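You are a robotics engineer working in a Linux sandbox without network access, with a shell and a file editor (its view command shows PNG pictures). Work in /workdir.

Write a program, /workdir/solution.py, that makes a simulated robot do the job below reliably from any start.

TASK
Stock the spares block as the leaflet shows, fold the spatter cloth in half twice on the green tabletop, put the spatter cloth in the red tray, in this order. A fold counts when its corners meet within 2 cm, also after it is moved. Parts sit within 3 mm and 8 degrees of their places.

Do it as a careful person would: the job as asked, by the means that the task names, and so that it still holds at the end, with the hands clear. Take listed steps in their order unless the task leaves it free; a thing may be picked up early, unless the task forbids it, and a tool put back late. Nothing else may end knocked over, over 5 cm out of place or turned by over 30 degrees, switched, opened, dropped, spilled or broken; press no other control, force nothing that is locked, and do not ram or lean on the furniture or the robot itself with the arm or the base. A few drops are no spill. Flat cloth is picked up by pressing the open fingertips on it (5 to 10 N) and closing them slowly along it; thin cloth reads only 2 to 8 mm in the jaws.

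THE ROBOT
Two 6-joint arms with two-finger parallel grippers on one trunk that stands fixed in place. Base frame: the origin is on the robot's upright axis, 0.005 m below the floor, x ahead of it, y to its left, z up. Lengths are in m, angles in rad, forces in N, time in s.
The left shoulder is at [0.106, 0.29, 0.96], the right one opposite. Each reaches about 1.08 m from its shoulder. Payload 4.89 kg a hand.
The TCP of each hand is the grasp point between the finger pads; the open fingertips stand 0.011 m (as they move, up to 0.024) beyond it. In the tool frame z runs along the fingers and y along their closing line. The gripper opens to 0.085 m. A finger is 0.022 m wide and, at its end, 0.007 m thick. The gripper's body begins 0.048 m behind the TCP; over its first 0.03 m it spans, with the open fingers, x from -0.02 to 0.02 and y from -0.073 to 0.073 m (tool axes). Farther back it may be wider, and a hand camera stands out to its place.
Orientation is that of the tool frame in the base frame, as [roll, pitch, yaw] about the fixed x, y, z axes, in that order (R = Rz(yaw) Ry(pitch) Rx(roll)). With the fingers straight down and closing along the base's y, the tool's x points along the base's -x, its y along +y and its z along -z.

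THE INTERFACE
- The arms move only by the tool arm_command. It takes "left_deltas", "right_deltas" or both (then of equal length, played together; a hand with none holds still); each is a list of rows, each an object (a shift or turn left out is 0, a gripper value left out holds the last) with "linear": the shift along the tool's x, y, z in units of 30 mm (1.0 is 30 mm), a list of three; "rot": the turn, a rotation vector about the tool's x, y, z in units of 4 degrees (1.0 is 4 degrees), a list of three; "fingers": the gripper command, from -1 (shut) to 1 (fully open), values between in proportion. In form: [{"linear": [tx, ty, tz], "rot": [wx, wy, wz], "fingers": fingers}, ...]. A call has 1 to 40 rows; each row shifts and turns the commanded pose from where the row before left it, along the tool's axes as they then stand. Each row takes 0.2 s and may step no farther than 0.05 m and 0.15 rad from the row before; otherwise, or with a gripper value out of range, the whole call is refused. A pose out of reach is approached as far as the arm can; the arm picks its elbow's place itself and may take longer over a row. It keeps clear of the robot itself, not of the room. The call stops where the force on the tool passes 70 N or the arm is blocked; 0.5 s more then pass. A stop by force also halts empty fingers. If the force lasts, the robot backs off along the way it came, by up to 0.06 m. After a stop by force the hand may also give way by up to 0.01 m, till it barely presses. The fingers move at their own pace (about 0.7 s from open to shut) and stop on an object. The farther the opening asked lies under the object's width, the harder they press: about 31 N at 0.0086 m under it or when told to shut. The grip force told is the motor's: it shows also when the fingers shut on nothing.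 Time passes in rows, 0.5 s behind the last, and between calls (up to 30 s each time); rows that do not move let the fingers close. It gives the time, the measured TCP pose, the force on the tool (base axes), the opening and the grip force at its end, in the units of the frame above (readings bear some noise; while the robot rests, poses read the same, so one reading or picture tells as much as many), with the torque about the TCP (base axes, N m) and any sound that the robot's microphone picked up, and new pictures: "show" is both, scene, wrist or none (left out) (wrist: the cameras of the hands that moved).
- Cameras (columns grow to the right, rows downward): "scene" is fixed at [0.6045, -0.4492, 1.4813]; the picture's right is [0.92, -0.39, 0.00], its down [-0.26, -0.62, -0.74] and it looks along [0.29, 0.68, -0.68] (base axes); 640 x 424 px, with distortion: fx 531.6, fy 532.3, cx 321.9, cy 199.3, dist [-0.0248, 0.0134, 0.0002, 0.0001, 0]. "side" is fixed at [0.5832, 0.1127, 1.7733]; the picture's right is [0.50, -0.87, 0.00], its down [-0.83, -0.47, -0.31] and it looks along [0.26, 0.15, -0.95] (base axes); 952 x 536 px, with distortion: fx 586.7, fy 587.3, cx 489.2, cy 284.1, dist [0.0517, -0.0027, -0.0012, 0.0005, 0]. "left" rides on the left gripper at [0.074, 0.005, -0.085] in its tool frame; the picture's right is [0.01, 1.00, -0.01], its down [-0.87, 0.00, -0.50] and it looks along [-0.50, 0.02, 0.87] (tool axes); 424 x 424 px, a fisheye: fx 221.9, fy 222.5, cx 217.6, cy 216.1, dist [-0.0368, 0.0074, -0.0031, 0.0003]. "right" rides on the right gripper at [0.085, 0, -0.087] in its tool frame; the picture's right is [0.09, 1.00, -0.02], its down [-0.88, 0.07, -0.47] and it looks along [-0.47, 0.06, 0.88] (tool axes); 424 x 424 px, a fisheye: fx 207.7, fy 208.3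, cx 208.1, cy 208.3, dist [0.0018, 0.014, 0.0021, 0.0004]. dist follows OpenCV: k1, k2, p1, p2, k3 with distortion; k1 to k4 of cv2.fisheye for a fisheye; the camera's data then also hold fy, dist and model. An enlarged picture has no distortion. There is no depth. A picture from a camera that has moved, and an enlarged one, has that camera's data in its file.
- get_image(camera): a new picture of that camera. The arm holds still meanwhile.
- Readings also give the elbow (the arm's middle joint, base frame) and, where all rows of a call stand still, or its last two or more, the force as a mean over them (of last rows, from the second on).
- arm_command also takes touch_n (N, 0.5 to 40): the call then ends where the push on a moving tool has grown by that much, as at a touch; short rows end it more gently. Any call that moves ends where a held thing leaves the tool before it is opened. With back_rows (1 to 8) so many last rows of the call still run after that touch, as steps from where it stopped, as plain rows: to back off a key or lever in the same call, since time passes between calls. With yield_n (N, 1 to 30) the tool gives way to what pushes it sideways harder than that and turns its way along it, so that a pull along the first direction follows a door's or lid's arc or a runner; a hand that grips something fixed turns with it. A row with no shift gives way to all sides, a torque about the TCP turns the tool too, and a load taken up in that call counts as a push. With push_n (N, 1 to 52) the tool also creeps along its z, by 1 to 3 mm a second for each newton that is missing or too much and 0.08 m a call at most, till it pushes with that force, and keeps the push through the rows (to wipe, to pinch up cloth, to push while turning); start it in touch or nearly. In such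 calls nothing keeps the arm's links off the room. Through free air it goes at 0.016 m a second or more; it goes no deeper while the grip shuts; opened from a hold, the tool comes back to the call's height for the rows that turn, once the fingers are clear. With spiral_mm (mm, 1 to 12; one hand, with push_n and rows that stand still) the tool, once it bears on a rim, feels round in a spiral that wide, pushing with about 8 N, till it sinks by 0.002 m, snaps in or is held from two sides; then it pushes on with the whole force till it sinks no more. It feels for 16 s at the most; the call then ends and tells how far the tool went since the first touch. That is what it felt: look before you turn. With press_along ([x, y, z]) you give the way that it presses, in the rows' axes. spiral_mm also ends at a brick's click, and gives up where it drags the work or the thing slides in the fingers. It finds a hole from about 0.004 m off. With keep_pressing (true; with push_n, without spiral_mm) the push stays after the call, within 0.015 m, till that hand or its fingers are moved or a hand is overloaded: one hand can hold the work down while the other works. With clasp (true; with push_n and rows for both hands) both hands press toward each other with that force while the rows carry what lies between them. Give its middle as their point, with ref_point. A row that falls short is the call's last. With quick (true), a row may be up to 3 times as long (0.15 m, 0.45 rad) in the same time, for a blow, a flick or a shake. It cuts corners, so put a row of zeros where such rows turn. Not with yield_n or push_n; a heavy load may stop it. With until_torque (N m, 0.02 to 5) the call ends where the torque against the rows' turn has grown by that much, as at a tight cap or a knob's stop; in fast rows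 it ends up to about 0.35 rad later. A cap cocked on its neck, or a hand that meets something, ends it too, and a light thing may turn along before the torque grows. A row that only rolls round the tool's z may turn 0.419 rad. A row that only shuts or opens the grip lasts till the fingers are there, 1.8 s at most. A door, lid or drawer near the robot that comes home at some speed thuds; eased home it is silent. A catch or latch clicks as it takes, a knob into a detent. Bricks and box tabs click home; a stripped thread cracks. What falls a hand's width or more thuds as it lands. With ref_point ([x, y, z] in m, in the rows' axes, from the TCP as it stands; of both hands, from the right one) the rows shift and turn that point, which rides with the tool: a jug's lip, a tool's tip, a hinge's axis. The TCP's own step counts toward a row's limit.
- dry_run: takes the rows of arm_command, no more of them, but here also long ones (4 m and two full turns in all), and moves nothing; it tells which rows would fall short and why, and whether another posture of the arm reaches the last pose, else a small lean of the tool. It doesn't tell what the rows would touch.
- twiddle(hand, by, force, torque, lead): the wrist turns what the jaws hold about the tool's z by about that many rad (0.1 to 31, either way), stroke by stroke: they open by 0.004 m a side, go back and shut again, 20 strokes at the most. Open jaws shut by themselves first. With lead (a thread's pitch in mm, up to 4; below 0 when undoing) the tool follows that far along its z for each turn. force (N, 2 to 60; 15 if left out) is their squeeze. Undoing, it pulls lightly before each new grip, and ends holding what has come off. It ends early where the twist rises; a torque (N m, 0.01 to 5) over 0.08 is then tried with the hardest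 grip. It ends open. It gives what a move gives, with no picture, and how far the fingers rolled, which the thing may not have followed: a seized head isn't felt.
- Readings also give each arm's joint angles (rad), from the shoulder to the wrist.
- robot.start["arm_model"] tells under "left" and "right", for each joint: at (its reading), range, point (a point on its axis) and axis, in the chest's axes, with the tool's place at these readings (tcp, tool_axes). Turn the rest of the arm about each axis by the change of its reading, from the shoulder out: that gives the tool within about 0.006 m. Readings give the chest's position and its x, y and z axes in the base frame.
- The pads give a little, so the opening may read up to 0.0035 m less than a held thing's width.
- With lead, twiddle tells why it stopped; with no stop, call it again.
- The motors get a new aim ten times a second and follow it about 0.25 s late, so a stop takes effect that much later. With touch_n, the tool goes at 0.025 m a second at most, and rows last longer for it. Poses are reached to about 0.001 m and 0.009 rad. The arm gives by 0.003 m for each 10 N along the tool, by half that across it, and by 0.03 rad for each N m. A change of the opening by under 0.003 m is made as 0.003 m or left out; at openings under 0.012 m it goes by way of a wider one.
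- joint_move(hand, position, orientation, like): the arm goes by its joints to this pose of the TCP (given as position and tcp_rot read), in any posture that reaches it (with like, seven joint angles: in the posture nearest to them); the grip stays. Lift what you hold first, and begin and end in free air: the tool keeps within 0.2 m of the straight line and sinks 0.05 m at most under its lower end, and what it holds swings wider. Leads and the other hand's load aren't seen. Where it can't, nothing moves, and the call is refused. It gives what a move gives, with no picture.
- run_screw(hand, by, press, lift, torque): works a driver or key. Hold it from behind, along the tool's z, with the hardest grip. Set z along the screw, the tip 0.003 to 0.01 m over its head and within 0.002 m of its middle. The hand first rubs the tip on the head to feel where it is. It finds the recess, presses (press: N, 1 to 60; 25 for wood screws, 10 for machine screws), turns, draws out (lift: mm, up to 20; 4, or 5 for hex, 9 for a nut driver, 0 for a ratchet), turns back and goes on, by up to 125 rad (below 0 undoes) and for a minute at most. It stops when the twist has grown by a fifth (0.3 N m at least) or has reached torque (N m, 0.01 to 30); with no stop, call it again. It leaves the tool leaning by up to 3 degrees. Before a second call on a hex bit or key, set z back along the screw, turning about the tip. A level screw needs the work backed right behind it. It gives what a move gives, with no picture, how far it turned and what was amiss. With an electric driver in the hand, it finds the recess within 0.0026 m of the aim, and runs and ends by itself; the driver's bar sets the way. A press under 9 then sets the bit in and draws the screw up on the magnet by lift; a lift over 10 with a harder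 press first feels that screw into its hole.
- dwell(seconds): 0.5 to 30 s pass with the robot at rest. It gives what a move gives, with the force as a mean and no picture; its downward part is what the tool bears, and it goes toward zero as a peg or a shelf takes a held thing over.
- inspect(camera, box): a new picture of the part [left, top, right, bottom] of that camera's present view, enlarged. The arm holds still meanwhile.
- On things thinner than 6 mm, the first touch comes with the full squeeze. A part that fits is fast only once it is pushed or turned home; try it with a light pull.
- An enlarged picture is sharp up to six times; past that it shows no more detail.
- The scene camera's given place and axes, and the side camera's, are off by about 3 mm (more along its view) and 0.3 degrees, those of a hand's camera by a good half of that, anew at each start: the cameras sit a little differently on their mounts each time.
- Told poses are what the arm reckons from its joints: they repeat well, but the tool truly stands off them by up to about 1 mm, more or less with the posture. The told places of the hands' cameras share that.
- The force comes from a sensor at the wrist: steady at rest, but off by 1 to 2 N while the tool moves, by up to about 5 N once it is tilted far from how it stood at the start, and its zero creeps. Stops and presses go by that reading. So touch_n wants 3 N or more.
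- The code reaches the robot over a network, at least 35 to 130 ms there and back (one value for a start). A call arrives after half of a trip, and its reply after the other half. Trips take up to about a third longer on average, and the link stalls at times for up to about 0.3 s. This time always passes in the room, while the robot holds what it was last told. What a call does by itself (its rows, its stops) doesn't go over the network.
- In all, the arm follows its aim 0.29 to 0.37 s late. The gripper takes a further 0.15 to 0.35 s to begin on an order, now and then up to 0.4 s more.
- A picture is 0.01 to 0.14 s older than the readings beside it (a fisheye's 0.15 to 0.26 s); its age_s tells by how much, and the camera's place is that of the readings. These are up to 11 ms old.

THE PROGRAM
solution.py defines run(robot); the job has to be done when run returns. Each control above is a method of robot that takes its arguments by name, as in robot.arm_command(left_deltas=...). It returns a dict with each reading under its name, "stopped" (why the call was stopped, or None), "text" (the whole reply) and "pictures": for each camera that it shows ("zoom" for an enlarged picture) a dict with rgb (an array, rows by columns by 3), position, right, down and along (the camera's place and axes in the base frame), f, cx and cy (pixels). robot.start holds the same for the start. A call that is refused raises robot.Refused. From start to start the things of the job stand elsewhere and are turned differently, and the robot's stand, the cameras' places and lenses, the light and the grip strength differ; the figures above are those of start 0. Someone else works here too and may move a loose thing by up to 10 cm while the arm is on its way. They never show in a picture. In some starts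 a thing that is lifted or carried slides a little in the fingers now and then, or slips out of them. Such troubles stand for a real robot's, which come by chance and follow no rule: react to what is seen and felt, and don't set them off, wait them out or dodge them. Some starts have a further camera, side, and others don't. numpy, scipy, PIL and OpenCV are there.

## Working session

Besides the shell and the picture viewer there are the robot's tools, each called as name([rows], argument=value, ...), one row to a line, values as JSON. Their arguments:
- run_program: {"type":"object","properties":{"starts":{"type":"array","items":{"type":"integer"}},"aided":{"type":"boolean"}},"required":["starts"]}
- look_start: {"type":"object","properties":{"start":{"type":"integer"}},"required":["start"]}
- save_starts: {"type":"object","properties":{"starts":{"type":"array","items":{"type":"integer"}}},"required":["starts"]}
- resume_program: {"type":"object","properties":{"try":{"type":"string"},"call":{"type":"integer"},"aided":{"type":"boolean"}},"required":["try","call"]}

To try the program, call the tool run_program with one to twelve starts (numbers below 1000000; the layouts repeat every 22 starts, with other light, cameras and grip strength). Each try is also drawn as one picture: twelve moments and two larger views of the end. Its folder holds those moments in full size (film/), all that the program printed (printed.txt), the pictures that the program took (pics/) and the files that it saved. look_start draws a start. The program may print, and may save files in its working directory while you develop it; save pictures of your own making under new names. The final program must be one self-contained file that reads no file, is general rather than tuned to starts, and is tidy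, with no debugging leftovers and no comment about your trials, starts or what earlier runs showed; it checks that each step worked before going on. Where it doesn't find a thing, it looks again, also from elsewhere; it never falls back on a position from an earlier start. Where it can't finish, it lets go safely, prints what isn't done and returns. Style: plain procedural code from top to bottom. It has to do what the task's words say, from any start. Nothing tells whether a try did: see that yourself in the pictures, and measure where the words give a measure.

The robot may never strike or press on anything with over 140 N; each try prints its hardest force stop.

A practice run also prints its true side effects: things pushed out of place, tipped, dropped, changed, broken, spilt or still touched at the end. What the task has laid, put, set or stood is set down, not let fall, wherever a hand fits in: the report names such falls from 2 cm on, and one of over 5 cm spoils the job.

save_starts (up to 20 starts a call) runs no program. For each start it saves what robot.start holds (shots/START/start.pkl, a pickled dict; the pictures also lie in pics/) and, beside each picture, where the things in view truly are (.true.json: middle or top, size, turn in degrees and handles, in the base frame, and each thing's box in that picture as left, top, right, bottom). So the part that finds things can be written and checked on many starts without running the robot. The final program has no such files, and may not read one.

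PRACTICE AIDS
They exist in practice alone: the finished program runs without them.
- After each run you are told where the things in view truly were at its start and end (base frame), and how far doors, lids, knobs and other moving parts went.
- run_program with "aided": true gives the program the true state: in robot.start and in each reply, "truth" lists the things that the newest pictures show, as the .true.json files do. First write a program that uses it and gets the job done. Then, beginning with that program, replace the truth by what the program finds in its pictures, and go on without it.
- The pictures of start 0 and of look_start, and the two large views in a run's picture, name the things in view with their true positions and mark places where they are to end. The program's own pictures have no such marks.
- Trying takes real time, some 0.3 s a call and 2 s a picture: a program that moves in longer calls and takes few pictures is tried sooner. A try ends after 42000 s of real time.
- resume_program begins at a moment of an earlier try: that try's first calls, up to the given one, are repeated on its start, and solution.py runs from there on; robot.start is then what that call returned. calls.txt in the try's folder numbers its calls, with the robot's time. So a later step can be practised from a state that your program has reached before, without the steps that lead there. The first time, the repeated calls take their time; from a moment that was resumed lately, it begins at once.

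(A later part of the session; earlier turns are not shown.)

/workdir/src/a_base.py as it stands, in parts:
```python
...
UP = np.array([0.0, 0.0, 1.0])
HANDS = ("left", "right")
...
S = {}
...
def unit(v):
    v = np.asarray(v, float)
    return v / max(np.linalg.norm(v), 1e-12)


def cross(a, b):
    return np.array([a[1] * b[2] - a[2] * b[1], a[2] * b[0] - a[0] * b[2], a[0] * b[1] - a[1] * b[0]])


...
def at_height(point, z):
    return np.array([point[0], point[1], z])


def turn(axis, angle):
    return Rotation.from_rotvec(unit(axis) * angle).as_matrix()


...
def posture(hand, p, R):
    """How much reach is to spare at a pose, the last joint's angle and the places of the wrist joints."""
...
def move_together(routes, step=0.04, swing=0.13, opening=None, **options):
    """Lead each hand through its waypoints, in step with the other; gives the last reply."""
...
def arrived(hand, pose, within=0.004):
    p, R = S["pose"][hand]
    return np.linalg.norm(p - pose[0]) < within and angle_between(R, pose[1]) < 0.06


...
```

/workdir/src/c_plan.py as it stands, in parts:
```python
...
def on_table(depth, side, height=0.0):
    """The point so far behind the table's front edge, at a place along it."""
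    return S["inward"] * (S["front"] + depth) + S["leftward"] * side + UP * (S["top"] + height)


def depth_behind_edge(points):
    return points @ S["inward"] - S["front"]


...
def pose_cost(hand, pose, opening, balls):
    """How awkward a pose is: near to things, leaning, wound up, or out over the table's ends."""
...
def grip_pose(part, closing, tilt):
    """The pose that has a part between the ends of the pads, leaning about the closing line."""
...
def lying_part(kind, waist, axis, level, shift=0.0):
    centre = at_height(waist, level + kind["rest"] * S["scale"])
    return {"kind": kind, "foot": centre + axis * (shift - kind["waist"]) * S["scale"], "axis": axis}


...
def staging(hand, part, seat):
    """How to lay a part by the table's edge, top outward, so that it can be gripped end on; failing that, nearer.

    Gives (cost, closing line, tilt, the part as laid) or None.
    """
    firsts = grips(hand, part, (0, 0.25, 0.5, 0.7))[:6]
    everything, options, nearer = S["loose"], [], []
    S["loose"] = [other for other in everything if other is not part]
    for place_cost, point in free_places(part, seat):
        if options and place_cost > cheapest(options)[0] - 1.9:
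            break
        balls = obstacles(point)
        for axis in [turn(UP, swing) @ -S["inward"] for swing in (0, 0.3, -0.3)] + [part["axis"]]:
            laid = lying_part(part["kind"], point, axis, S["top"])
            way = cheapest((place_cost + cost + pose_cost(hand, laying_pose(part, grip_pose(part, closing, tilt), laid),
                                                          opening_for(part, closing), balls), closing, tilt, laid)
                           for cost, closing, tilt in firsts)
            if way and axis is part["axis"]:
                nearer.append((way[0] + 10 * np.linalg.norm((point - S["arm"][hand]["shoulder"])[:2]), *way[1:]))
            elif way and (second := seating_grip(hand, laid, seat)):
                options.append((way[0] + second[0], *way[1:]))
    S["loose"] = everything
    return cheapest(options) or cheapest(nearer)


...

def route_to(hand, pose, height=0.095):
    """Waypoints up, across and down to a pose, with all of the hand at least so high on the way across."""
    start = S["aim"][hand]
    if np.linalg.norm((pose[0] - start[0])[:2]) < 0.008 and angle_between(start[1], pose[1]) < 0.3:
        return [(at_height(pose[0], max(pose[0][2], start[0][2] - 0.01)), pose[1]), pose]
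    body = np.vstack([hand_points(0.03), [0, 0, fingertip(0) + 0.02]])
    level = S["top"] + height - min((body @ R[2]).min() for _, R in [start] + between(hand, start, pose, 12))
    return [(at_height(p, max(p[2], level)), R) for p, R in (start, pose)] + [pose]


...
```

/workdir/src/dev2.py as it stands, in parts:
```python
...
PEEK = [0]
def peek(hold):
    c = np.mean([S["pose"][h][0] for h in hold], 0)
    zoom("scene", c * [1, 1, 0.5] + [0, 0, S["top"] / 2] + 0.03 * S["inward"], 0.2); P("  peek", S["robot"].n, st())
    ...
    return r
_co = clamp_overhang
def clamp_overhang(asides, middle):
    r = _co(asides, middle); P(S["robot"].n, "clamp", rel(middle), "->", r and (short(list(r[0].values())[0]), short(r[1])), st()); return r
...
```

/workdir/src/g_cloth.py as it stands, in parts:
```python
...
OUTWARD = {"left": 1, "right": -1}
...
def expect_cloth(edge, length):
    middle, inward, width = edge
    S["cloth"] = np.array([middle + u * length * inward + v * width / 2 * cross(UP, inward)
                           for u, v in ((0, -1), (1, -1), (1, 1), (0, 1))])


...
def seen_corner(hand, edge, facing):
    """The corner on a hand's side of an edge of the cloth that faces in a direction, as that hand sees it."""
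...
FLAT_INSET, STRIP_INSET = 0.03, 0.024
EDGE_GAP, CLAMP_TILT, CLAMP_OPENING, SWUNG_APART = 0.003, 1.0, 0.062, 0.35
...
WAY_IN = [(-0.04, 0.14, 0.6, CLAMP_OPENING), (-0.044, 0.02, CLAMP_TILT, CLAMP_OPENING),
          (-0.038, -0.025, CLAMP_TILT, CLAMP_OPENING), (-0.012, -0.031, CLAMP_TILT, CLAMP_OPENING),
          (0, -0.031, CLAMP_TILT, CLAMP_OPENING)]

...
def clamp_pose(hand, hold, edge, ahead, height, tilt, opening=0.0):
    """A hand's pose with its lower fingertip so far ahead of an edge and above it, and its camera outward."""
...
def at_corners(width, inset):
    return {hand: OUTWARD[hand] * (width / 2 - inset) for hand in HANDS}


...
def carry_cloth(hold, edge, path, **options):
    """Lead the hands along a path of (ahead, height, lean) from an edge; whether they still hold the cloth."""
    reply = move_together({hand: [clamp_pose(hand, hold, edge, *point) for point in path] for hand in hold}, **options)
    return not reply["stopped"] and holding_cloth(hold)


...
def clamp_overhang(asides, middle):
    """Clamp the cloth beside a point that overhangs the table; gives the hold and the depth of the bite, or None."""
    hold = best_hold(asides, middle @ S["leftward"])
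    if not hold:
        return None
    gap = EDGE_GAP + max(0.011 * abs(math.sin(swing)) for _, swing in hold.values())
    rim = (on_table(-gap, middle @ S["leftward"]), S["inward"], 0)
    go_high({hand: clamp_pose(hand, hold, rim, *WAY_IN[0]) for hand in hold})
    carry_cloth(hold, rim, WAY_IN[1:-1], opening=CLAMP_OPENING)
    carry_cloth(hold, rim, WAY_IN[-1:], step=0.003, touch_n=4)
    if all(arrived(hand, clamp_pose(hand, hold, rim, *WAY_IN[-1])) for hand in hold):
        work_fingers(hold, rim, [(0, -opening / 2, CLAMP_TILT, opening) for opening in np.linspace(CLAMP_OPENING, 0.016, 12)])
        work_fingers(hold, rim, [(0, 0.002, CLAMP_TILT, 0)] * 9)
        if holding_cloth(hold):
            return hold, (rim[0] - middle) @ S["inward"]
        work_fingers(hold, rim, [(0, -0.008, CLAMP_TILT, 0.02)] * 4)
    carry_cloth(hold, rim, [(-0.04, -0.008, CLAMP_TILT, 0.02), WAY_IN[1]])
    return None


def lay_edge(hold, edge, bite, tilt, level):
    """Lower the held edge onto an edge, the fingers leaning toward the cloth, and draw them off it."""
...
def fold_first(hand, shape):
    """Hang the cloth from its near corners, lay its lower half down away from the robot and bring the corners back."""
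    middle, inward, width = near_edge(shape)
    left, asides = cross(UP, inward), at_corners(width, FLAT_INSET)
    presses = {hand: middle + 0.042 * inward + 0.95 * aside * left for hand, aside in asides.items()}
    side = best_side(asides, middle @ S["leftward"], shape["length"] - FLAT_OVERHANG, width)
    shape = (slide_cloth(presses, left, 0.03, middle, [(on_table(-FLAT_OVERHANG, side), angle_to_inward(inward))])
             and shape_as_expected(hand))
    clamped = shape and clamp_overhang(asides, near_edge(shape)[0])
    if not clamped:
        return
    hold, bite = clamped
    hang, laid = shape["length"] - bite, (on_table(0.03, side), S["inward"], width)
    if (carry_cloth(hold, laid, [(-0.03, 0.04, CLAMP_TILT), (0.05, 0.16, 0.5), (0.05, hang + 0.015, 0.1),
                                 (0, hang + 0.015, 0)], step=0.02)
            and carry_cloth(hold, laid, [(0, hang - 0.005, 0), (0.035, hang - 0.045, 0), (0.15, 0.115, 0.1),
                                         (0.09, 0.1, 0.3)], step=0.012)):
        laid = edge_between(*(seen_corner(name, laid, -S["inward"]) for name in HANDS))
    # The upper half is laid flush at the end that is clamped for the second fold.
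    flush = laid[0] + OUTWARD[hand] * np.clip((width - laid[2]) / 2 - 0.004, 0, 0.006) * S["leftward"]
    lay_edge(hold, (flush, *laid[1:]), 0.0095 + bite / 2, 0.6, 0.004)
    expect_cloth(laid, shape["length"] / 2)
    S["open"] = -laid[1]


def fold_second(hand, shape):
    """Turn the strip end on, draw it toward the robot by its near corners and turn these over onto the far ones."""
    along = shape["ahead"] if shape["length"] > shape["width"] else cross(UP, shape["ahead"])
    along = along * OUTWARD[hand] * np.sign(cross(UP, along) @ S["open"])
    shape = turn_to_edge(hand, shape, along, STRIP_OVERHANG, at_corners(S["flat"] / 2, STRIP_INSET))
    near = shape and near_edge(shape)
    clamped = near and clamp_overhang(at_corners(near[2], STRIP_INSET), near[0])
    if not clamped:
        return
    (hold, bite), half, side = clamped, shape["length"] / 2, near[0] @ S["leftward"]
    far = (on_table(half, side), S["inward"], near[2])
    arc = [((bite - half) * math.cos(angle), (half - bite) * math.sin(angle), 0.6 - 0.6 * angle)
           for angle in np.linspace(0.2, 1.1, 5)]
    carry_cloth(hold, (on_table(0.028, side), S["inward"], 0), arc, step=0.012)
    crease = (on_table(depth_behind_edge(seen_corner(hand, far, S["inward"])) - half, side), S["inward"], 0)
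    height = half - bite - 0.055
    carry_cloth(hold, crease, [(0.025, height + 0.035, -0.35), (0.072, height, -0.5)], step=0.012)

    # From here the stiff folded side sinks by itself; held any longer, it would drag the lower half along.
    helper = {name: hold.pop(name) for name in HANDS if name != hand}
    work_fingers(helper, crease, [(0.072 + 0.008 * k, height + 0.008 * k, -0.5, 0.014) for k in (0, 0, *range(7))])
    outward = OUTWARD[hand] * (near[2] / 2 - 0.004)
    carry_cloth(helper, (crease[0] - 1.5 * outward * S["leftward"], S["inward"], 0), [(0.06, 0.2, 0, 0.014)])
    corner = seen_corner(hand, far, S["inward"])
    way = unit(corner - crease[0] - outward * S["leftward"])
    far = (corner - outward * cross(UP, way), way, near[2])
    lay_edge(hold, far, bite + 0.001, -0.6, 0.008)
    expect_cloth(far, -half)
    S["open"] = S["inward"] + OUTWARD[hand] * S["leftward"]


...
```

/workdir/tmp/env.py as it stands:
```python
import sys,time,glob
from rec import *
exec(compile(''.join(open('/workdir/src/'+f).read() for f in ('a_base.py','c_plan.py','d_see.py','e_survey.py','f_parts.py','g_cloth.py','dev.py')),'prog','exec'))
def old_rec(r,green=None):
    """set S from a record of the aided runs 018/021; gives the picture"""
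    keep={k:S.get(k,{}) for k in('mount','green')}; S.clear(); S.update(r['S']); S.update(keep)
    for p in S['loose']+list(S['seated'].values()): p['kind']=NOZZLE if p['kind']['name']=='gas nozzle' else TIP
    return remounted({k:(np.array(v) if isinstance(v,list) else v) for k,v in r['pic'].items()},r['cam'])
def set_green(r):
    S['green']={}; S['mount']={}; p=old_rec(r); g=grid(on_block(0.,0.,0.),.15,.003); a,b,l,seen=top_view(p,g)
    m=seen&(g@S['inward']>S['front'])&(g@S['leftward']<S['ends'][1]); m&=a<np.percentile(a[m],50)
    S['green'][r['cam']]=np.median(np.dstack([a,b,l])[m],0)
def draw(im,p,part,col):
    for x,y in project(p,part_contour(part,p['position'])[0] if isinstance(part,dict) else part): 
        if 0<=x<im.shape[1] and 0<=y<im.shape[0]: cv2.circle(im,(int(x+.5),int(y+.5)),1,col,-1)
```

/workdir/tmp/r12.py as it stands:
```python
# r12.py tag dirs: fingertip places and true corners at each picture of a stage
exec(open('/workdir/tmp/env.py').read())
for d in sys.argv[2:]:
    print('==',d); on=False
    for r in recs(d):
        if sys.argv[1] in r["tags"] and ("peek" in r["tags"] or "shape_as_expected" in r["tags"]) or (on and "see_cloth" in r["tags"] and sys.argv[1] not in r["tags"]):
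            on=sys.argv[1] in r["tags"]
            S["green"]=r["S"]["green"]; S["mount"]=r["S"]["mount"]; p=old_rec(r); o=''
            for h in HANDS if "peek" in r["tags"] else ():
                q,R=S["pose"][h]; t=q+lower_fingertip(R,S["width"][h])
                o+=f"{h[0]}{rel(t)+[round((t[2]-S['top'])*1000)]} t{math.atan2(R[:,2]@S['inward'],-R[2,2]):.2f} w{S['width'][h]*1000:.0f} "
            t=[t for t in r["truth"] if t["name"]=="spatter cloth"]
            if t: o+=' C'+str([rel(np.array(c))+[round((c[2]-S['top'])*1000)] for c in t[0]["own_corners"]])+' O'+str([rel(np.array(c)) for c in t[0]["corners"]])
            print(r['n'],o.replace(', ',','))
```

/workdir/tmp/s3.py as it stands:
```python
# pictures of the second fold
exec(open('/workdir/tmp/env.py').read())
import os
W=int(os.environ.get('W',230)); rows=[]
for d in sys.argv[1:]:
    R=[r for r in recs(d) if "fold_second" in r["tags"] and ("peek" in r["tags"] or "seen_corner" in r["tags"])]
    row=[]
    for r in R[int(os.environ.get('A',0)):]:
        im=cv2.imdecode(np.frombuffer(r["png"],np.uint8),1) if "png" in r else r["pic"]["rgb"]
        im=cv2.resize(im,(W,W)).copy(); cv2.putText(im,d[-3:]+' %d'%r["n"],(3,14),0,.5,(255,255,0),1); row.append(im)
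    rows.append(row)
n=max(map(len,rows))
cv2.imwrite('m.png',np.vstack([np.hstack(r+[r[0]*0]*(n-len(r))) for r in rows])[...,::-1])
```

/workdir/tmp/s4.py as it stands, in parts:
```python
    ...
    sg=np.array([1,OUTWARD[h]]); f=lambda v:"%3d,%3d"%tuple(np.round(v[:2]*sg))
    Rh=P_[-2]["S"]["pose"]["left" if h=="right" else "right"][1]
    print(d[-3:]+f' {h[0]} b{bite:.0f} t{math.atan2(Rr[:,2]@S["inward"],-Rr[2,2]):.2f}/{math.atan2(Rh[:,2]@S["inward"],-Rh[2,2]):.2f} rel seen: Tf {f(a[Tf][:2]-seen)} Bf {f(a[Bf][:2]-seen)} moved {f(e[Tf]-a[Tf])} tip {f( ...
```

```bash
cd /workdir; cat > tmp/ed.py <<'EOF'
def sub(f,a,b):
    f='/workdir/src/'+f; s=open(f).read(); assert s.count(a)==1,(f,a,s.count(a)); open(f,'w').write(s.replace(a,b))
EOF
cd tmp; python - <<'EOF'
from ed import sub
sub('c_plan.py',"""    return [(at_height(p, max(p[2], level)), R) for p, R in (start, pose)] + [pose]
""","""    return [drawn_in(hand, at_height(p, max(p[2], level)), R) for p, R in (start, pose)] + [pose]
""")
sub('c_plan.py','''def route_to(''','''def drawn_in(hand, p, R):
    """A pose, brought toward the shoulder by what it lacks in reach."""
    lack = max(0.008 - posture(hand, p, R)[0], 0)
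    return p - 1.2 * lack * unit(at_height(p - S["arm"][hand]["shoulder"], 0)), R


def route_to(''')
sub('c_plan.py',"""                options.append((way[0] + second[0], *way[1:]))
""","""                askew = [grip_pose(lying_part(part["kind"], point, swing @ axis, S["top"]), swing @ second[1], second[2])
                         for swing in (turn(UP, 0.05), turn(UP, -0.05))]
                narrow = any(pose_cost(hand, pose, part["kind"]["opening"], balls) == math.inf for pose in askew)
                options.append((way[0] + second[0] + narrow, *way[1:]))
""")
sub('g_cloth.py',"""(-0.012, -0.031, CLAMP_TILT, CLAMP_OPENING),
          (0, -0.031, CLAMP_TILT, CLAMP_OPENING)]""","""(-0.012, -0.031, CLAMP_TILT, CLAMP_OPENING),
          (0, -0.022, CLAMP_TILT, CLAMP_OPENING)]""")
sub('g_cloth.py',"""    carry_cloth(hold, rim, WAY_IN[-1:], step=0.003, touch_n=4)
    if all(arrived(hand, clamp_pose(hand, hold, rim, *WAY_IN[-1])) for hand in hold):
        work_fingers(hold, rim, [(0, -opening / 2, CLAMP_TILT, opening) for opening in np.linspace(CLAMP_OPENING, 0.016, 12)])
""","""    carry_cloth(hold, rim, WAY_IN[-1:], step=0.003, touch_n=4)
    if all(arrived(hand, clamp_pose(hand, hold, rim, *WAY_IN[-1])) for hand in hold):
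        work_fingers(hold, rim, np.linspace(WAY_IN[-1], (0, -0.008, CLAMP_TILT, 0.016), 12))
""")
sub('g_cloth.py',"""    # The upper half is laid flush at the end that is clamped for the second fold.
    flush = laid[0] + OUTWARD[hand] * np.clip((width - laid[2]) / 2 - 0.004, 0, 0.006) * S["leftward"]
    lay_edge(hold, (flush, *laid[1:]), 0.0095 + bite / 2, 0.6, 0.004)
""","""    lay_edge(hold, (laid[0] - 0.0015 * S["leftward"], *laid[1:]), 0.012 + bite / 2, 0.6, 0.004)
""")
sub('g_cloth.py',"""    height = half - bite - 0.055
    carry_cloth(hold, crease, [(0.025, height + 0.035, -0.35), (0.072, height, -0.5)], step=0.012)

    # From here the stiff folded side sinks by itself; held any longer, it would drag the lower half along.
    helper = {name: hold.pop(name) for name in HANDS if name != hand}
    work_fingers(helper, crease, [(0.072 + 0.008 * k, height + 0.008 * k, -0.5, 0.014) for k in (0, 0, *range(7))])
""","""    radii = {name: half - bite - (0.012 if name == hand else 0.028) for name in HANDS}
    arcs = {name: [(radius * math.sin(angle), radius * math.cos(angle), -0.3 - 0.25 * angle) for angle in (0.2, 0.5, 0.8, 1.05)]
            for name, radius in radii.items()}
    move_together({name: [clamp_pose(name, hold, crease, *point) for point in arcs[name][:3]] for name in HANDS}, step=0.012)

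    # From here the stiff folded side sinks by itself; held any longer, it would drag the lower half along.
    other = HANDS[hand == "left"]
    helper, (ahead, height, tilt) = {other: hold.pop(other)}, arcs[other][2]
    work_fingers(helper, crease, [(ahead + 0.008 * k, height + 0.008 * k, tilt, 0.014) for k in (0, 0, *range(7))])
""")
sub('g_cloth.py',"""    lay_edge(hold, far, bite + 0.001, -0.6, 0.008)
""","""    carry_cloth(hold, crease, arcs[hand][3:], step=0.012)
    lay_edge(hold, far, bite + 0.002, -0.6, 0.008)
""")
sub('dev2.py',"""_co = clamp_overhang
""","""_wf = work_fingers
def work_fingers(hold, edge, path):
    if len(path) == 9 and path[0][3] == 0.014 and PEEK[0]: peek(HANDS)
    _wf(hold, edge, path)
_co = clamp_overhang
""")
EOF
sed -i 's/Rh=P_\[-2\]/Rh=P_[1]/' s4.py; cd ..; ./mk dev2 xf
```

```text
(no output)
```

run_program(starts=[153,154,163,130,146,164], aided=true)

```text
start 153: the program ran to its end; ended at 537 s after 261 calls; force stops 0; side effects: none; picture: runs/063_start153/film.png
truly, at the start (base frame, m): spares block middle [0.836, -0.181, 0.755], turned -157.0 degrees; gas nozzle middle [0.841, -0.101, 0.757], turned -178.0 degrees; contact tip middle [0.743, -0.232, 0.738], turned 34.0 degrees; gas nozzle middle [0.699, -0.195, 0.757], turned -89.0 degrees; contact tip middle [0.687, -0.25, 0.738], turned 32.0 degrees; gas nozzle middle [0.903, -0.068, 0.757], turned -58.0 degrees; contact tip middle [0.808, -0.277, 0.738], turned 31.0 degrees; gas nozzle middle [0.992, -0.159, 0.757], turned -89.0 degrees; contact tip middle [0.748, -0.311, 0.738], turned 66.0 degrees; spatter cloth middle [0.721, -0.525, 0.733], its own corners [[0.735, -0.324, 0.733], [0.52, -0.501, 0.734], [0.719, -0.717, 0.733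], [0.905, -0.558, 0.733]], 98% lying open; green tabletop top [0.462, -0.828, 0.732], turned -140.0 degrees; red tray top [0.963, -0.398, 0.736], turned -129.0 degrees; blue work t-shirt middle [0.321, -0.707, 0.754], its own corners (two of the hem, then the upper outer ends) [[0.521, -0.637, 0.733], [0.364, -0.668, 0.733], [0.369, -0.817, 0.744], [0.467, -0.684, 0.748]], the middle of its top edge [0.207, -0.822, 0.773], 23% lying open
truly, at the end (base frame, m): spares block middle [0.836, -0.181, 0.755], turned -157.0 degrees; gas nozzle middle [0.826, -0.208, 0.78], turned -96.0 degrees; contact tip middle [0.848, -0.154, 0.765], turned 14.0 degrees; gas nozzle middle [0.9, -0.175, 0.78], turned -74.0 degrees; contact tip middle [0.772, -0.186, 0.765], turned 16.0 degrees; gas nozzle middle [0.789, -0.223, 0.78], turned -53.0 degrees; contact tip middle [0.885, -0.138, 0.765], turned -1.0 degrees; gas nozzle middle [0.863, -0.192, 0.78], turned -119.0 degrees; contact tip middle [0.81, -0.17, 0.765], turned 15.0 degrees; spatter cloth middle [0.948, -0.393, 0.74], its own corners [[0.879, -0.426, 0.74], [0.867, -0.421, 0.74], [0.856, -0.42, 0.739], [0.865, -0.414, 0.742]], 27% lying open; green tabletop top [0.462, -0.828, 0.732], turned -140.0 degrees; red tray top [0.963, -0.398, 0.736], turned -129.0 degrees

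start 154: the program ran to its end; ended at 543 s after 276 calls; force stops 0; side effects: none; picture: runs/063_start154/film.png
truly, at the start (base frame, m): spares block middle [0.783, 0.428, 0.768], turned -89.0 degrees; gas nozzle middle [0.697, 0.427, 0.77], turned 29.0 degrees; contact tip middle [0.712, 0.316, 0.751], turned 72.0 degrees; gas nozzle middle [0.663, 0.437, 0.77], turned 27.0 degrees; contact tip middle [0.703, 0.269, 0.751], turned 111.0 degrees; gas nozzle middle [0.666, 0.379, 0.77], turned 136.0 degrees; contact tip middle [0.897, 0.223, 0.751], turned 66.0 degrees; gas nozzle middle [0.701, 0.361, 0.77], turned 2.0 degrees; contact tip middle [0.778, 0.238, 0.751], turned 54.0 degrees; spatter cloth middle [0.795, 0.078, 0.746], its own corners [[0.662, 0.23, 0.746], [0.636, -0.047, 0.747], [0.929, -0.059, 0.746], [0.948, 0.185, 0.746]], 96% lying open; green tabletop top [0.943, -0.329, 0.745], turned -93.0 degrees; red tray top [0.978, 0.371, 0.749], turned -94.0 degrees; black paint tin middle [0.504, 0.686, 0.805], turned 22.0 degrees; water bottle middle [0.869, 0.695, 0.881], turned -29.0 degrees; flanged bronze bush middle [0.641, 0.8, 0.757], turned 42.0 degrees
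truly, at the end (base frame, m): spares block middle [0.783, 0.428, 0.768], turned -89.0 degrees; gas nozzle middle [0.802, 0.49, 0.794], turned -46.0 degrees; contact tip middle [0.764, 0.366, 0.779], turned 77.0 degrees; gas nozzle middle [0.803, 0.408, 0.794], turned 60.0 degrees; contact tip middle [0.761, 0.448, 0.779], turned 149.0 degrees; gas nozzle middle [0.802, 0.449, 0.794], turned -157.0 degrees; contact tip middle [0.762, 0.407, 0.779], turned 45.0 degrees; gas nozzle middle [0.805, 0.367, 0.794], turned 2.0 degrees; contact tip middle [0.76, 0.489, 0.779], turned 148.0 degrees; spatter cloth middle [0.968, 0.362, 0.753], its own corners [[0.893, 0.312, 0.752], [0.904, 0.304, 0.752], [0.909, 0.301, 0.755], [0.901, 0.308, 0.75]], 26% lying open; green tabletop top [0.943, -0.329, 0.745], turned -93.0 degrees; red tray top [0.978, 0.371, 0.749], turned -94.0 degrees; black paint tin middle [0.504, 0.686, 0.805], turned 22.0 degrees

start 163: the program ran to its end; ended at 559 s after 278 calls; force stops 0; side effects: none; picture: runs/063_start163/film.png
truly, at the start (base frame, m): spares block middle [0.899, -0.182, 0.76], turned -134.0 degrees; gas nozzle middle [0.821, -0.11, 0.762], turned 23.0 degrees; contact tip middle [0.731, -0.196, 0.742], turned 43.0 degrees; gas nozzle middle [0.85, -0.063, 0.762], turned -108.0 degrees; contact tip middle [0.717, -0.257, 0.742], turned 46.0 degrees; gas nozzle middle [0.677, -0.228, 0.762], turned -113.0 degrees; contact tip middle [0.806, -0.259, 0.742], turned 46.0 degrees; gas nozzle middle [0.779, -0.188, 0.762], turned -153.0 degrees; contact tip middle [0.77, -0.327, 0.742], turned 48.0 degrees; spatter cloth middle [0.677, -0.47, 0.737], its own corners [[0.688, -0.268, 0.737],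 [0.475, -0.448, 0.738], [0.677, -0.661, 0.737], [0.861, -0.5, 0.737]], 97% lying open; green tabletop top [0.492, -0.818, 0.736], turned -137.0 degrees; red tray top [0.955, -0.365, 0.74], turned -136.0 degrees; blue work t-shirt middle [0.346, -0.704, 0.758], its own corners (two of the hem, then the upper outer ends) [[0.541, -0.624, 0.737], [0.386, -0.663, 0.737], [0.399, -0.811, 0.748], [0.49, -0.674, 0.752]], the middle of its top edge [0.236, -0.824, 0.777], 23% lying open
truly, at the end (base frame, m): spares block middle [0.9, -0.182, 0.76], turned -134.0 degrees; gas nozzle middle [0.93, -0.181, 0.787], turned 20.0 degrees; contact tip middle [0.869, -0.182, 0.771], turned 47.0 degrees; gas nozzle middle [0.901, -0.212, 0.787], turned -105.0 degrees; contact tip middle [0.84, -0.213, 0.771], turned 76.0 degrees; gas nozzle middle [0.87, -0.242, 0.787], turned -98.0 degrees; contact tip middle [0.929, -0.122, 0.771], turned 16.0 degrees; gas nozzle middle [0.96, -0.151, 0.787], turned -141.0 degrees; contact tip middle [0.899, -0.152, 0.771], turned 66.0 degrees; spatter cloth middle [0.937, -0.369, 0.746], its own corners [[0.852, -0.374, 0.746], [0.853, -0.381, 0.746], [0.847, -0.377, 0.745], [0.851, -0.364, 0.747]], 26% lying open; green tabletop top [0.492, -0.818, 0.736], turned -137.0 degrees; red tray top [0.955, -0.365, 0.74], turned -136.0 degrees

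start 130: the program ran to its end; ended at 544 s after 261 calls; force stops 0; side effects: none; picture: runs/063_start130/film.png
truly, at the start (base frame, m): spares block middle [0.898, -0.146, 0.767], turned -116.0 degrees; gas nozzle middle [0.838, -0.044, 0.769], turned -120.0 degrees; contact tip middle [0.76, -0.191, 0.75], turned 43.0 degrees; gas nozzle middle [0.816, -0.138, 0.769], turned -116.0 degrees; contact tip middle [0.744, -0.296, 0.75], turned 49.0 degrees; gas nozzle middle [0.736, -0.144, 0.769], turned 33.0 degrees; contact tip middle [0.82, -0.242, 0.75], turned 49.0 degrees; gas nozzle middle [0.999, -0.095, 0.769], turned 75.0 degrees; contact tip middle [0.743, -0.239, 0.75], turned 36.0 degrees; spatter cloth middle [0.676, -0.446, 0.746], its own corners [[0.66, -0.245, 0.746], [0.473, -0.451, 0.747], [0.701, -0.636, 0.746], [0.863, -0.451, 0.746]], 96% lying open; green tabletop top [0.538, -0.833, 0.745], turned -132.0 degrees; red tray top [1.004, -0.313, 0.749], turned -156.0 degrees; blue work t-shirt middle [0.382, -0.733, 0.767], its own corners (two of the hem, then the upper outer ends) [[0.57, -0.636, 0.746], [0.419, -0.688, 0.746], [0.445, -0.835, 0.757], [0.523, -0.69, 0.761]], the middle of its top edge [0.284, -0.862, 0.786], 23% lying open; water bottle middle [0.847, 0.201, 0.881], turned 61.0 degrees
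truly, at the end (base frame, m): spares block middle [0.898, -0.146, 0.767], turned -116.0 degrees; gas nozzle middle [0.906, -0.173, 0.791], turned -76.0 degrees; contact tip middle [0.889, -0.121, 0.777], turned 105.0 degrees; gas nozzle middle [0.924, -0.138, 0.791], turned -53.0 degrees; contact tip middle [0.854, -0.19, 0.777], turned 105.0 degrees; gas nozzle middle [0.889, -0.208, 0.791], turned 67.0 degrees; contact tip middle [0.906, -0.085, 0.777], turned 45.0 degrees; gas nozzle middle [0.941, -0.103, 0.791], turned 99.0 degrees; contact tip middle [0.871, -0.155, 0.777], turned 64.0 degrees; spatter cloth middle [0.99, -0.305, 0.754], its own corners [[0.908, -0.272, 0.753], [0.903, -0.284, 0.753], [0.91, -0.277, 0.75], [0.912, -0.271, 0.757]], 26% lying open; green tabletop top [0.538, -0.833, 0.745], turned -132.0 degrees; red tray top [1.004, -0.313, 0.749], turned -156.0 degrees

start 146: the program ran to its end; ended at 566 s after 279 calls; force stops 0; side effects: none; picture: runs/063_start146/film.png
truly, at the start (base frame, m): spares block middle [0.893, -0.156, 0.762], turned -139.0 degrees; gas nozzle middle [0.739, -0.136, 0.764], turned -36.0 degrees; contact tip middle [0.726, -0.172, 0.744], turned 64.0 degrees; gas nozzle middle [0.777, -0.189, 0.764], turned 74.0 degrees; contact tip middle [0.719, -0.219, 0.744], turned 38.0 degrees; gas nozzle middle [0.835, -0.089, 0.764], turned -65.0 degrees; contact tip middle [0.83, -0.257, 0.744], turned 44.0 degrees; gas nozzle middle [0.781, -0.094, 0.764], turned -75.0 degrees; contact tip middle [0.818, -0.347, 0.744], turned 37.0 degrees; spatter cloth middle [0.717, -0.443, 0.74], its own corners [[0.705, -0.242, 0.739], [0.515, -0.444, 0.74], [0.74, -0.633, 0.739], [0.904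, -0.449, 0.739]], 94% lying open; green tabletop top [0.538, -0.827, 0.738], turned -132.0 degrees; red tray top [1.006, -0.31, 0.742], turned -130.0 degrees; blue work t-shirt middle [0.382, -0.726, 0.761], its own corners (two of the hem, then the upper outer ends) [[0.57, -0.63, 0.739], [0.419, -0.682, 0.739], [0.445, -0.829, 0.75], [0.523, -0.684, 0.754]], the middle of its top edge [0.284, -0.856, 0.779], 23% lying open
truly, at the end (base frame, m): spares block middle [0.893, -0.156, 0.762], turned -139.0 degrees; gas nozzle middle [0.86, -0.213, 0.788], turned -50.0 degrees; contact tip middle [0.832, -0.182, 0.773], turned 30.0 degrees; gas nozzle middle [0.955, -0.13, 0.788], turned 59.0 degrees; contact tip middle [0.864, -0.154, 0.773], turned 31.0 degrees; gas nozzle middle [0.923, -0.158, 0.788], turned -49.0 degrees; contact tip middle [0.928, -0.099, 0.773], turned 45.0 degrees; gas nozzle middle [0.891, -0.185, 0.788], turned -60.0 degrees; contact tip middle [0.896, -0.126, 0.773], turned 30.0 degrees; spatter cloth middle [0.989, -0.312, 0.746], its own corners [[0.9, -0.325, 0.746], [0.904, -0.333, 0.746], [0.912, -0.337, 0.744], [0.905, -0.32, 0.748]], 26% lying open; green tabletop top [0.538, -0.827, 0.738], turned -132.0 degrees; red tray top [1.006, -0.31, 0.742], turned -130.0 degrees

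start 164: the program ran to its end; ended at 524 s after 262 calls; force stops 0; side effects: none; picture: runs/063_start164/film.png
truly, at the start (base frame, m): spares block middle [0.885, -0.13, 0.767], turned -139.0 degrees; gas nozzle middle [0.881, 0.008, 0.77], turned 124.0 degrees; contact tip middle [0.753, -0.137, 0.748], turned 15.0 degrees; gas nozzle middle [0.565, -0.315, 0.77], turned 177.0 degrees; contact tip middle [0.716, -0.224, 0.748], turned 39.0 degrees; gas nozzle middle [0.823, -0.041, 0.77], turned -112.0 degrees; contact tip middle [0.78, -0.208, 0.748], turned 41.0 degrees; gas nozzle middle [0.917, -0.012, 0.77], turned -35.0 degrees; contact tip middle [0.801, -0.307, 0.748], turned 32.0 degrees; spatter cloth middle [0.709, -0.42, 0.743], its own corners [[0.697, -0.218, 0.743], [0.506, -0.422, 0.744], [0.731, -0.61, 0.743], [0.895, -0.429, 0.743]], 96% lying open; green tabletop top [0.524, -0.8, 0.742], turned -134.0 degrees; red tray top [0.998, -0.279, 0.746], turned -147.0 degrees; blue work t-shirt middle [0.372, -0.693, 0.764], its own corners (two of the hem, then the upper outer ends) [[0.563, -0.604, 0.743], [0.41, -0.65, 0.743], [0.43, -0.798, 0.754], [0.514, -0.656, 0.758]], the middle of its top edge [0.269, -0.819, 0.783], 23% lying open; short steel tube middle [0.86, 0.217, 0.802], turned -86.0 degrees
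truly, at the end (base frame, m): spares block middle [0.885, -0.13, 0.767], turned -139.0 degrees; gas nozzle middle [0.883, -0.162, 0.795], turned 142.0 degrees; contact tip middle [0.853, -0.128, 0.779], turned 30.0 degrees; gas nozzle middle [0.847, -0.192, 0.795], turned -154.0 degrees; contact tip middle [0.818, -0.157, 0.779], turned 30.0 degrees; gas nozzle middle [0.917, -0.132, 0.795], turned -96.0 degrees; contact tip middle [0.921, -0.07, 0.779], turned 45.0 degrees; gas nozzle middle [0.95, -0.103, 0.795], turned -35.0 degrees; contact tip middle [0.887, -0.098, 0.779], turned 30.0 degrees; spatter cloth middle [0.986, -0.275, 0.754], its own corners [[0.905, -0.258, 0.751], [0.901, -0.268, 0.754], [0.896, -0.264, 0.752], [0.907, -0.24, 0.753]], 27% lying open; green tabletop top [0.524, -0.8, 0.742], turned -134.0 degrees; red tray top [0.998, -0.279, 0.746], turned -147.0 degrees
```

```bash
cd /workdir/tmp; python r14.py ../runs/063_* ; python s4.py ../runs/063_*; SK=4 MX=7 C=6 Z=.62 python r4.py ../runs/063_*
```

```text
063_start130 r F1 -3,4 3,-11 | 7/12 | F2 -4,-7 max 13 | 16 | 16 open 0.26 
063_start146 r F1 -7,7 -9,-1 | 10/9 | F2 -3,-9 max 15 | 19 | 19 open 0.26 
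063_start153 r F1 10,4 9,-6 | 11/12 | F2 -2,12 max 23 | 22 | 24 open 0.27 
063_start154 l F1 5,9 -1,-3 | 10/4 | F2 -4,11 max 19 | 21 | 20 open 0.26 
      STOP 53 ['move_together', 'move', 'go', 'g'] stopped in row 4 (left hand): the held thing left the tool; the c
      53 84 seat_part (left,gS[667, 379, 745]s0.74,2) -> False
063_start163 r F1 0,5 5,-9 | 6/12 | F2 -4,-6 max 14 | 16 | 17 open 0.26 
063_start164 r F1 5,8 6,-9 | 10/11 | F2 -12,-12 max 27 | 30 | 29 open 0.27 
130 r b20 t-0.64/0.18 rel seen: Tf   0,  3 Bf -10,  5 moved   5, -3 tip -30,-18 held Tn  16, 18 z18 END Tn  -7,  8 Bn -11,  7
146 r b20 t-0.62/0.17 rel seen: Tf   0,  1 Bf  -2, -9 moved   3, -1 tip -28,-20 held Tn  18, 22 z19 END Tn  -1,  5 Bn  -8,  5
153 r b16 t-0.62/0.22 rel seen: Tf  -1, -2 Bf  -1,  6 moved   3, -1 tip -24,-21 held Tn  14,  7 z18 END Tn  -1,-15 Bn  -4,  0
154 l b17 t-0.59/-0.54 rel seen: Tf   1,  0 Bf  -9,  1 moved   0, -1 tip -26,-18 held Tn  13, 21 z12 END Tn  -6, 11 Bn -13, 13
163 r b17 t-0.63/0.16 rel seen: Tf  -1, -3 Bf  -2, -1 moved   6, -2 tip -26,-21 held Tn  15, 20 z16 END Tn  -2,  5 Bn  -9, 10
164 r b18 t-0.64/0.12 rel seen: Tf   0, -4 Bf  -2, -2 moved   5, -2 tip -28,-20 held Tn  16, 18 z16 END Tn  -8,  8 Bn -20, 18
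```

View /workdir/tmp/m.png

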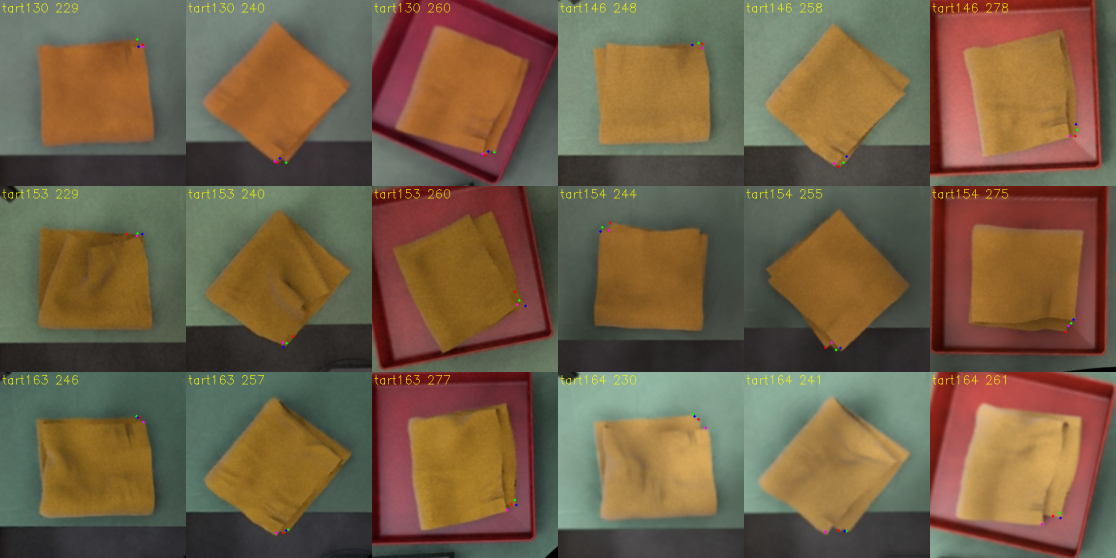

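```bash
cd /workdir/tmp; W=240 python s3.py ../runs/063_start153 ../runs/063_start164 ../runs/063_start130; python r12.py fold_second ../runs/063_start153 ../runs/063_start164 ../runs/063_start154| cut -c1-260; grep -h " clamp " ../runs/063_*/log.txt | cut -c1-60 | awk 'NR%3==2'
```

```text
== ../runs/063_start153
208  C[[-25,184,0],[250,174,4],[245,165,1],[-22,174,-3]] O[[245,165],[253,305],[-14,315],[-22,174]]
215 l[-27,298,111] t-0.09 w3 r[-27,195,109] t-0.09 w3  C[[-25,187,132],[149,168,5],[148,159,2],[-23,175,127]] O[[148,159],[160,300],[-23,321],[-20,166]]
218 l[77,297,68] t0.22 w3 r[90,195,76] t-0.54 w3  C[[100,190,96],[149,168,5],[149,160,3],[101,176,93]] O[[149,160],[160,300],[22,312],[15,157]]
223 l[68,405,199] t0.37 w14 r[107,195,56] t-0.60 w3  C[[119,189,75],[149,168,5],[149,160,3],[119,176,71]] O[[149,160],[160,300],[26,311],[14,156]]
225 l[68,405,199] t0.37 w14 r[127,187,14] t-0.62 w3  C[[140,181,32],[152,169,5],[152,161,3],[138,168,29]] O[[152,161],[159,301],[25,307],[20,152]]
229  C[[151,184,6],[152,169,5],[152,161,3],[148,169,6]] O[[152,161],[159,301],[24,308],[20,152]]
== ../runs/063_start164
209  C[[-24,141,8],[254,137,8],[246,131,5],[-17,136,2]] O[[-24,141],[254,137],[255,272],[-20,273]]
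216 l[-29,250,110] t-0.09 w3 r[-28,160,109] t-0.09 w2  C[[-25,141,132],[151,146,7],[148,143,5],[-25,137,126]] O[[-26,131],[151,146],[152,284],[-26,275]]
219 l[78,249,68] t0.12 w3 r[91,160,78] t-0.54 w2  C[[104,142,97],[153,146,7],[150,143,6],[102,137,92]] O[[14,127],[153,146],[151,285],[23,278]]
224 l[70,350,201] t0.22 w14 r[109,158,55] t-0.59 w2  C[[123,139,73],[154,146,7],[152,144,6],[121,134,69]] O[[17,125],[154,146],[150,284],[24,275]]
226 l[70,350,201] t0.22 w14 r[127,162,14] t-0.64 w2  C[[141,143,31],[159,148,7],[156,145,5],[139,139,27]] O[[24,124],[159,148],[148,286],[25,270]]
230  C[[151,141,6],[159,148,6],[156,145,5],[139,130,7]] O[[24,121],[159,148],[148,286],[21,272]]
== ../runs/063_start154
223  C[[256,188,3],[-21,194,4],[-18,192,2],[247,194,1]] O[[-21,50],[253,58],[256,188],[-21,194]]
230 l[-29,170,112] t-0.09 w3 r[-28,74,111] t-0.09 w3  C[[157,182,3],[-25,191,128],[-26,191,127],[151,183,1]] O[[150,47],[157,182],[-25,193],[-26,49]]
233 l[101,170,78] t-0.53 w3 r[89,74,67] t-0.54 w3  C[[163,181,3],[111,192,91],[109,191,91],[154,182,1]] O[[148,45],[163,181],[21,202],[11,55]]
238 l[117,171,55] t-0.59 w3 r[77,-29,199] t-0.04 w14  C[[164,182,3],[128,193,67],[127,192,67],[154,182,1]] O[[148,45],[164,182],[21,202],[20,55]]
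240 l[138,163,13] t-0.59 w3 r[77,-29,199] t-0.04 w14  C[[163,180,3],[150,184,26],[149,184,26],[153,181,0]] O[[147,44],[163,180],[24,203],[16,56]]
244  C[[164,180,2],[158,191,2],[151,194,5],[154,182,1]] O[[147,44],[158,191],[21,202],[15,55]]
213 clamp [-27, 174] -> ('(0.0483,-0.3500)', '0.0201') TRUE 
232 clamp [-26, 178] -> ('(0.0490,-0.3500)', '0.0195') TRUE 
213 clamp [-23, 246] -> ('(0.0512,-0.3500)', '0.0159') TRUE 
228 clamp [-24, 122] -> ('(0.0483,-0.3500)', '0.0168') TRUE 
230 clamp [-23, 223] -> ('(0.0477,-0.3500)', '0.0167') TRUE 
214 clamp [-25, 205] -> ('(0.0460,-0.3500)', '0.0185') TRUE 
```

View /workdir/tmp/m.png

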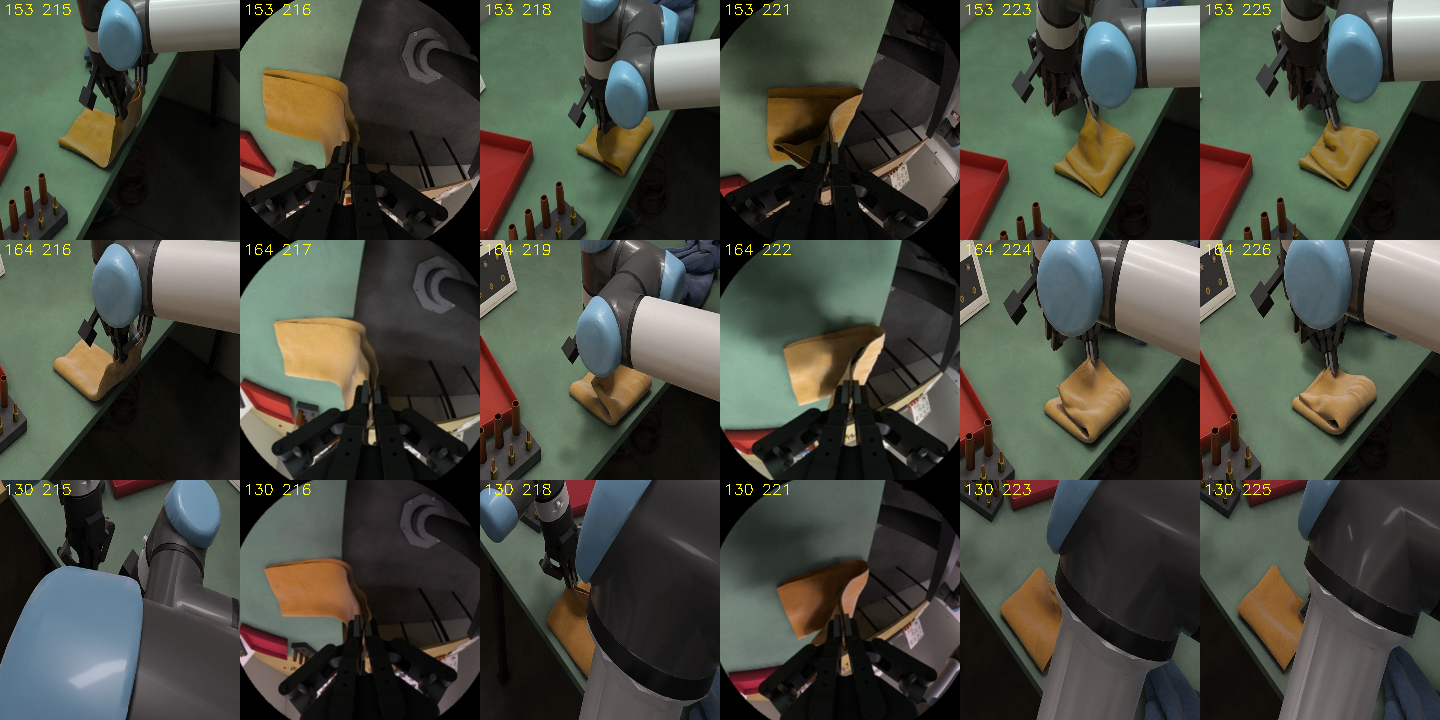

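```bash
cd /workdir/tmp; python - <<'EOF'
import re,glob,ast,numpy as np
for k in (0,1):
    X=[]
    for d in sorted(glob.glob('../runs/06[123]_*')+glob.glob('../runs/053_*')):
        cl=[l for l in open(d+'/log.txt') if ' clamp ' in l and 'None' not in l]
        if len(cl)<2: continue
        L=open(d+'/log.txt').read().splitlines(); i=L.index(cl[k].rstrip('\n')); prev=[l for l in L[:i] if 'see_cloth' in l][-1]
        C=np.array(ast.literal_eval(re.search(r'TRUE (\[\[.*?\]\])',prev).group(1))); C2=np.array(ast.literal_eval(re.search(r'TRUE (\[\[.*?\]\])',cl[k]).group(1)))
        m=ast.literal_eval(re.search(r'clamp (\[.*?\])',cl[k]).group(1)); n=C[:,0]<0
        X.append((-m[0],np.hypot(C[n,0],np.minimum(C[n,2],0)).mean(),-C2[n,0].mean()))
    X=np.array(X); print(k,X.mean(0).round(1),X.std(0).round(1),np.corrcoef(X.T)[0].round(2))
EOF
python - <<'EOF'
from ed import sub
sub('g_cloth.py',"""    lay_edge(hold, (laid[0] - 0.0015 * S["leftward"], *laid[1:]), 0.012 + bite / 2, 0.6, 0.004)
""","""    # The upper edge is gathered to the lower one's width and set off by what the layers shift in the second fold.
    asides = at_corners(np.clip(laid[2] + 0.005, width - 0.018, width), FLAT_INSET)
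    offset = 0.003 * OUTWARD[hand] - 0.001
    hold = {name: (asides[name] + offset, swing) for name, (_, swing) in hold.items()}
    lay_edge(hold, laid, bite - 0.004, 0.95, 0.005)
""")
s=open('/workdir/src/g_cloth.py').read()
a=s.index("    crease = (on_table(depth_behind_edge(seen_corner"); b=s.index("    expect_cloth(far, -half)")
s=s[:a]+'''    outward = OUTWARD[hand] * (near[2] / 2 - 0.001)
    far = far_end(hand, far, on_table(0, side + outward), outward)
    crease, radius = (far[0] - half * far[1], far[1], 0), half - bite - 0.014
    arcs = {name: [(radius * math.sin(angle) * (1 if name == hand else 0.87), radius * math.cos(angle), -0.3 - 0.25 * angle)
                   for angle in (0.2, 0.6, 1.0)] for name in HANDS}
    move_together({name: [clamp_pose(name, hold, crease, *point) for point in arcs[name]] for name in HANDS}, step=0.012)

    # From here the stiff folded side sinks by itself; held any longer, it would drag the lower half along.
    other = HANDS[hand == "left"]
    helper, (ahead, height, tilt) = {other: hold.pop(other)}, arcs[other][-1]
    work_fingers(helper, crease, [(ahead + 0.008 * k, height + 0.008 * k, tilt, 0.014) for k in (0, 0, *range(7))])
    carry_cloth(helper, (crease[0] - 1.5 * outward * S["leftward"], S["inward"], 0), [(0.06, 0.2, 0, 0.014)])
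    far = far_end(hand, far, on_table(0, side + outward), outward)
    lay_edge(hold, far, bite, -0.75, 0.008)
'''+s[b:]
s=s.replace('''def fold_second(''','''def far_end(hand, expected, held, outward):
    """The strip's far end as a hand sees it, square to the way from the held corner to the far one on that side."""
    corner = seen_corner(hand, expected, S["inward"])
    way = unit(corner - held)
    return corner - outward * cross(UP, way), way, expected[2]


def fold_second(''')
open('/workdir/src/g_cloth.py','w').write(s)
EOF
cd ..; ./mk dev2 xf
```

```text
0 [20.  19.5 18.5] [1.7 1.1 1.3] [1.   0.29 0.15]
1 [23.3 21.7 21.6] [2.6 2.8 2.5] [1.   0.41 0.55]
```

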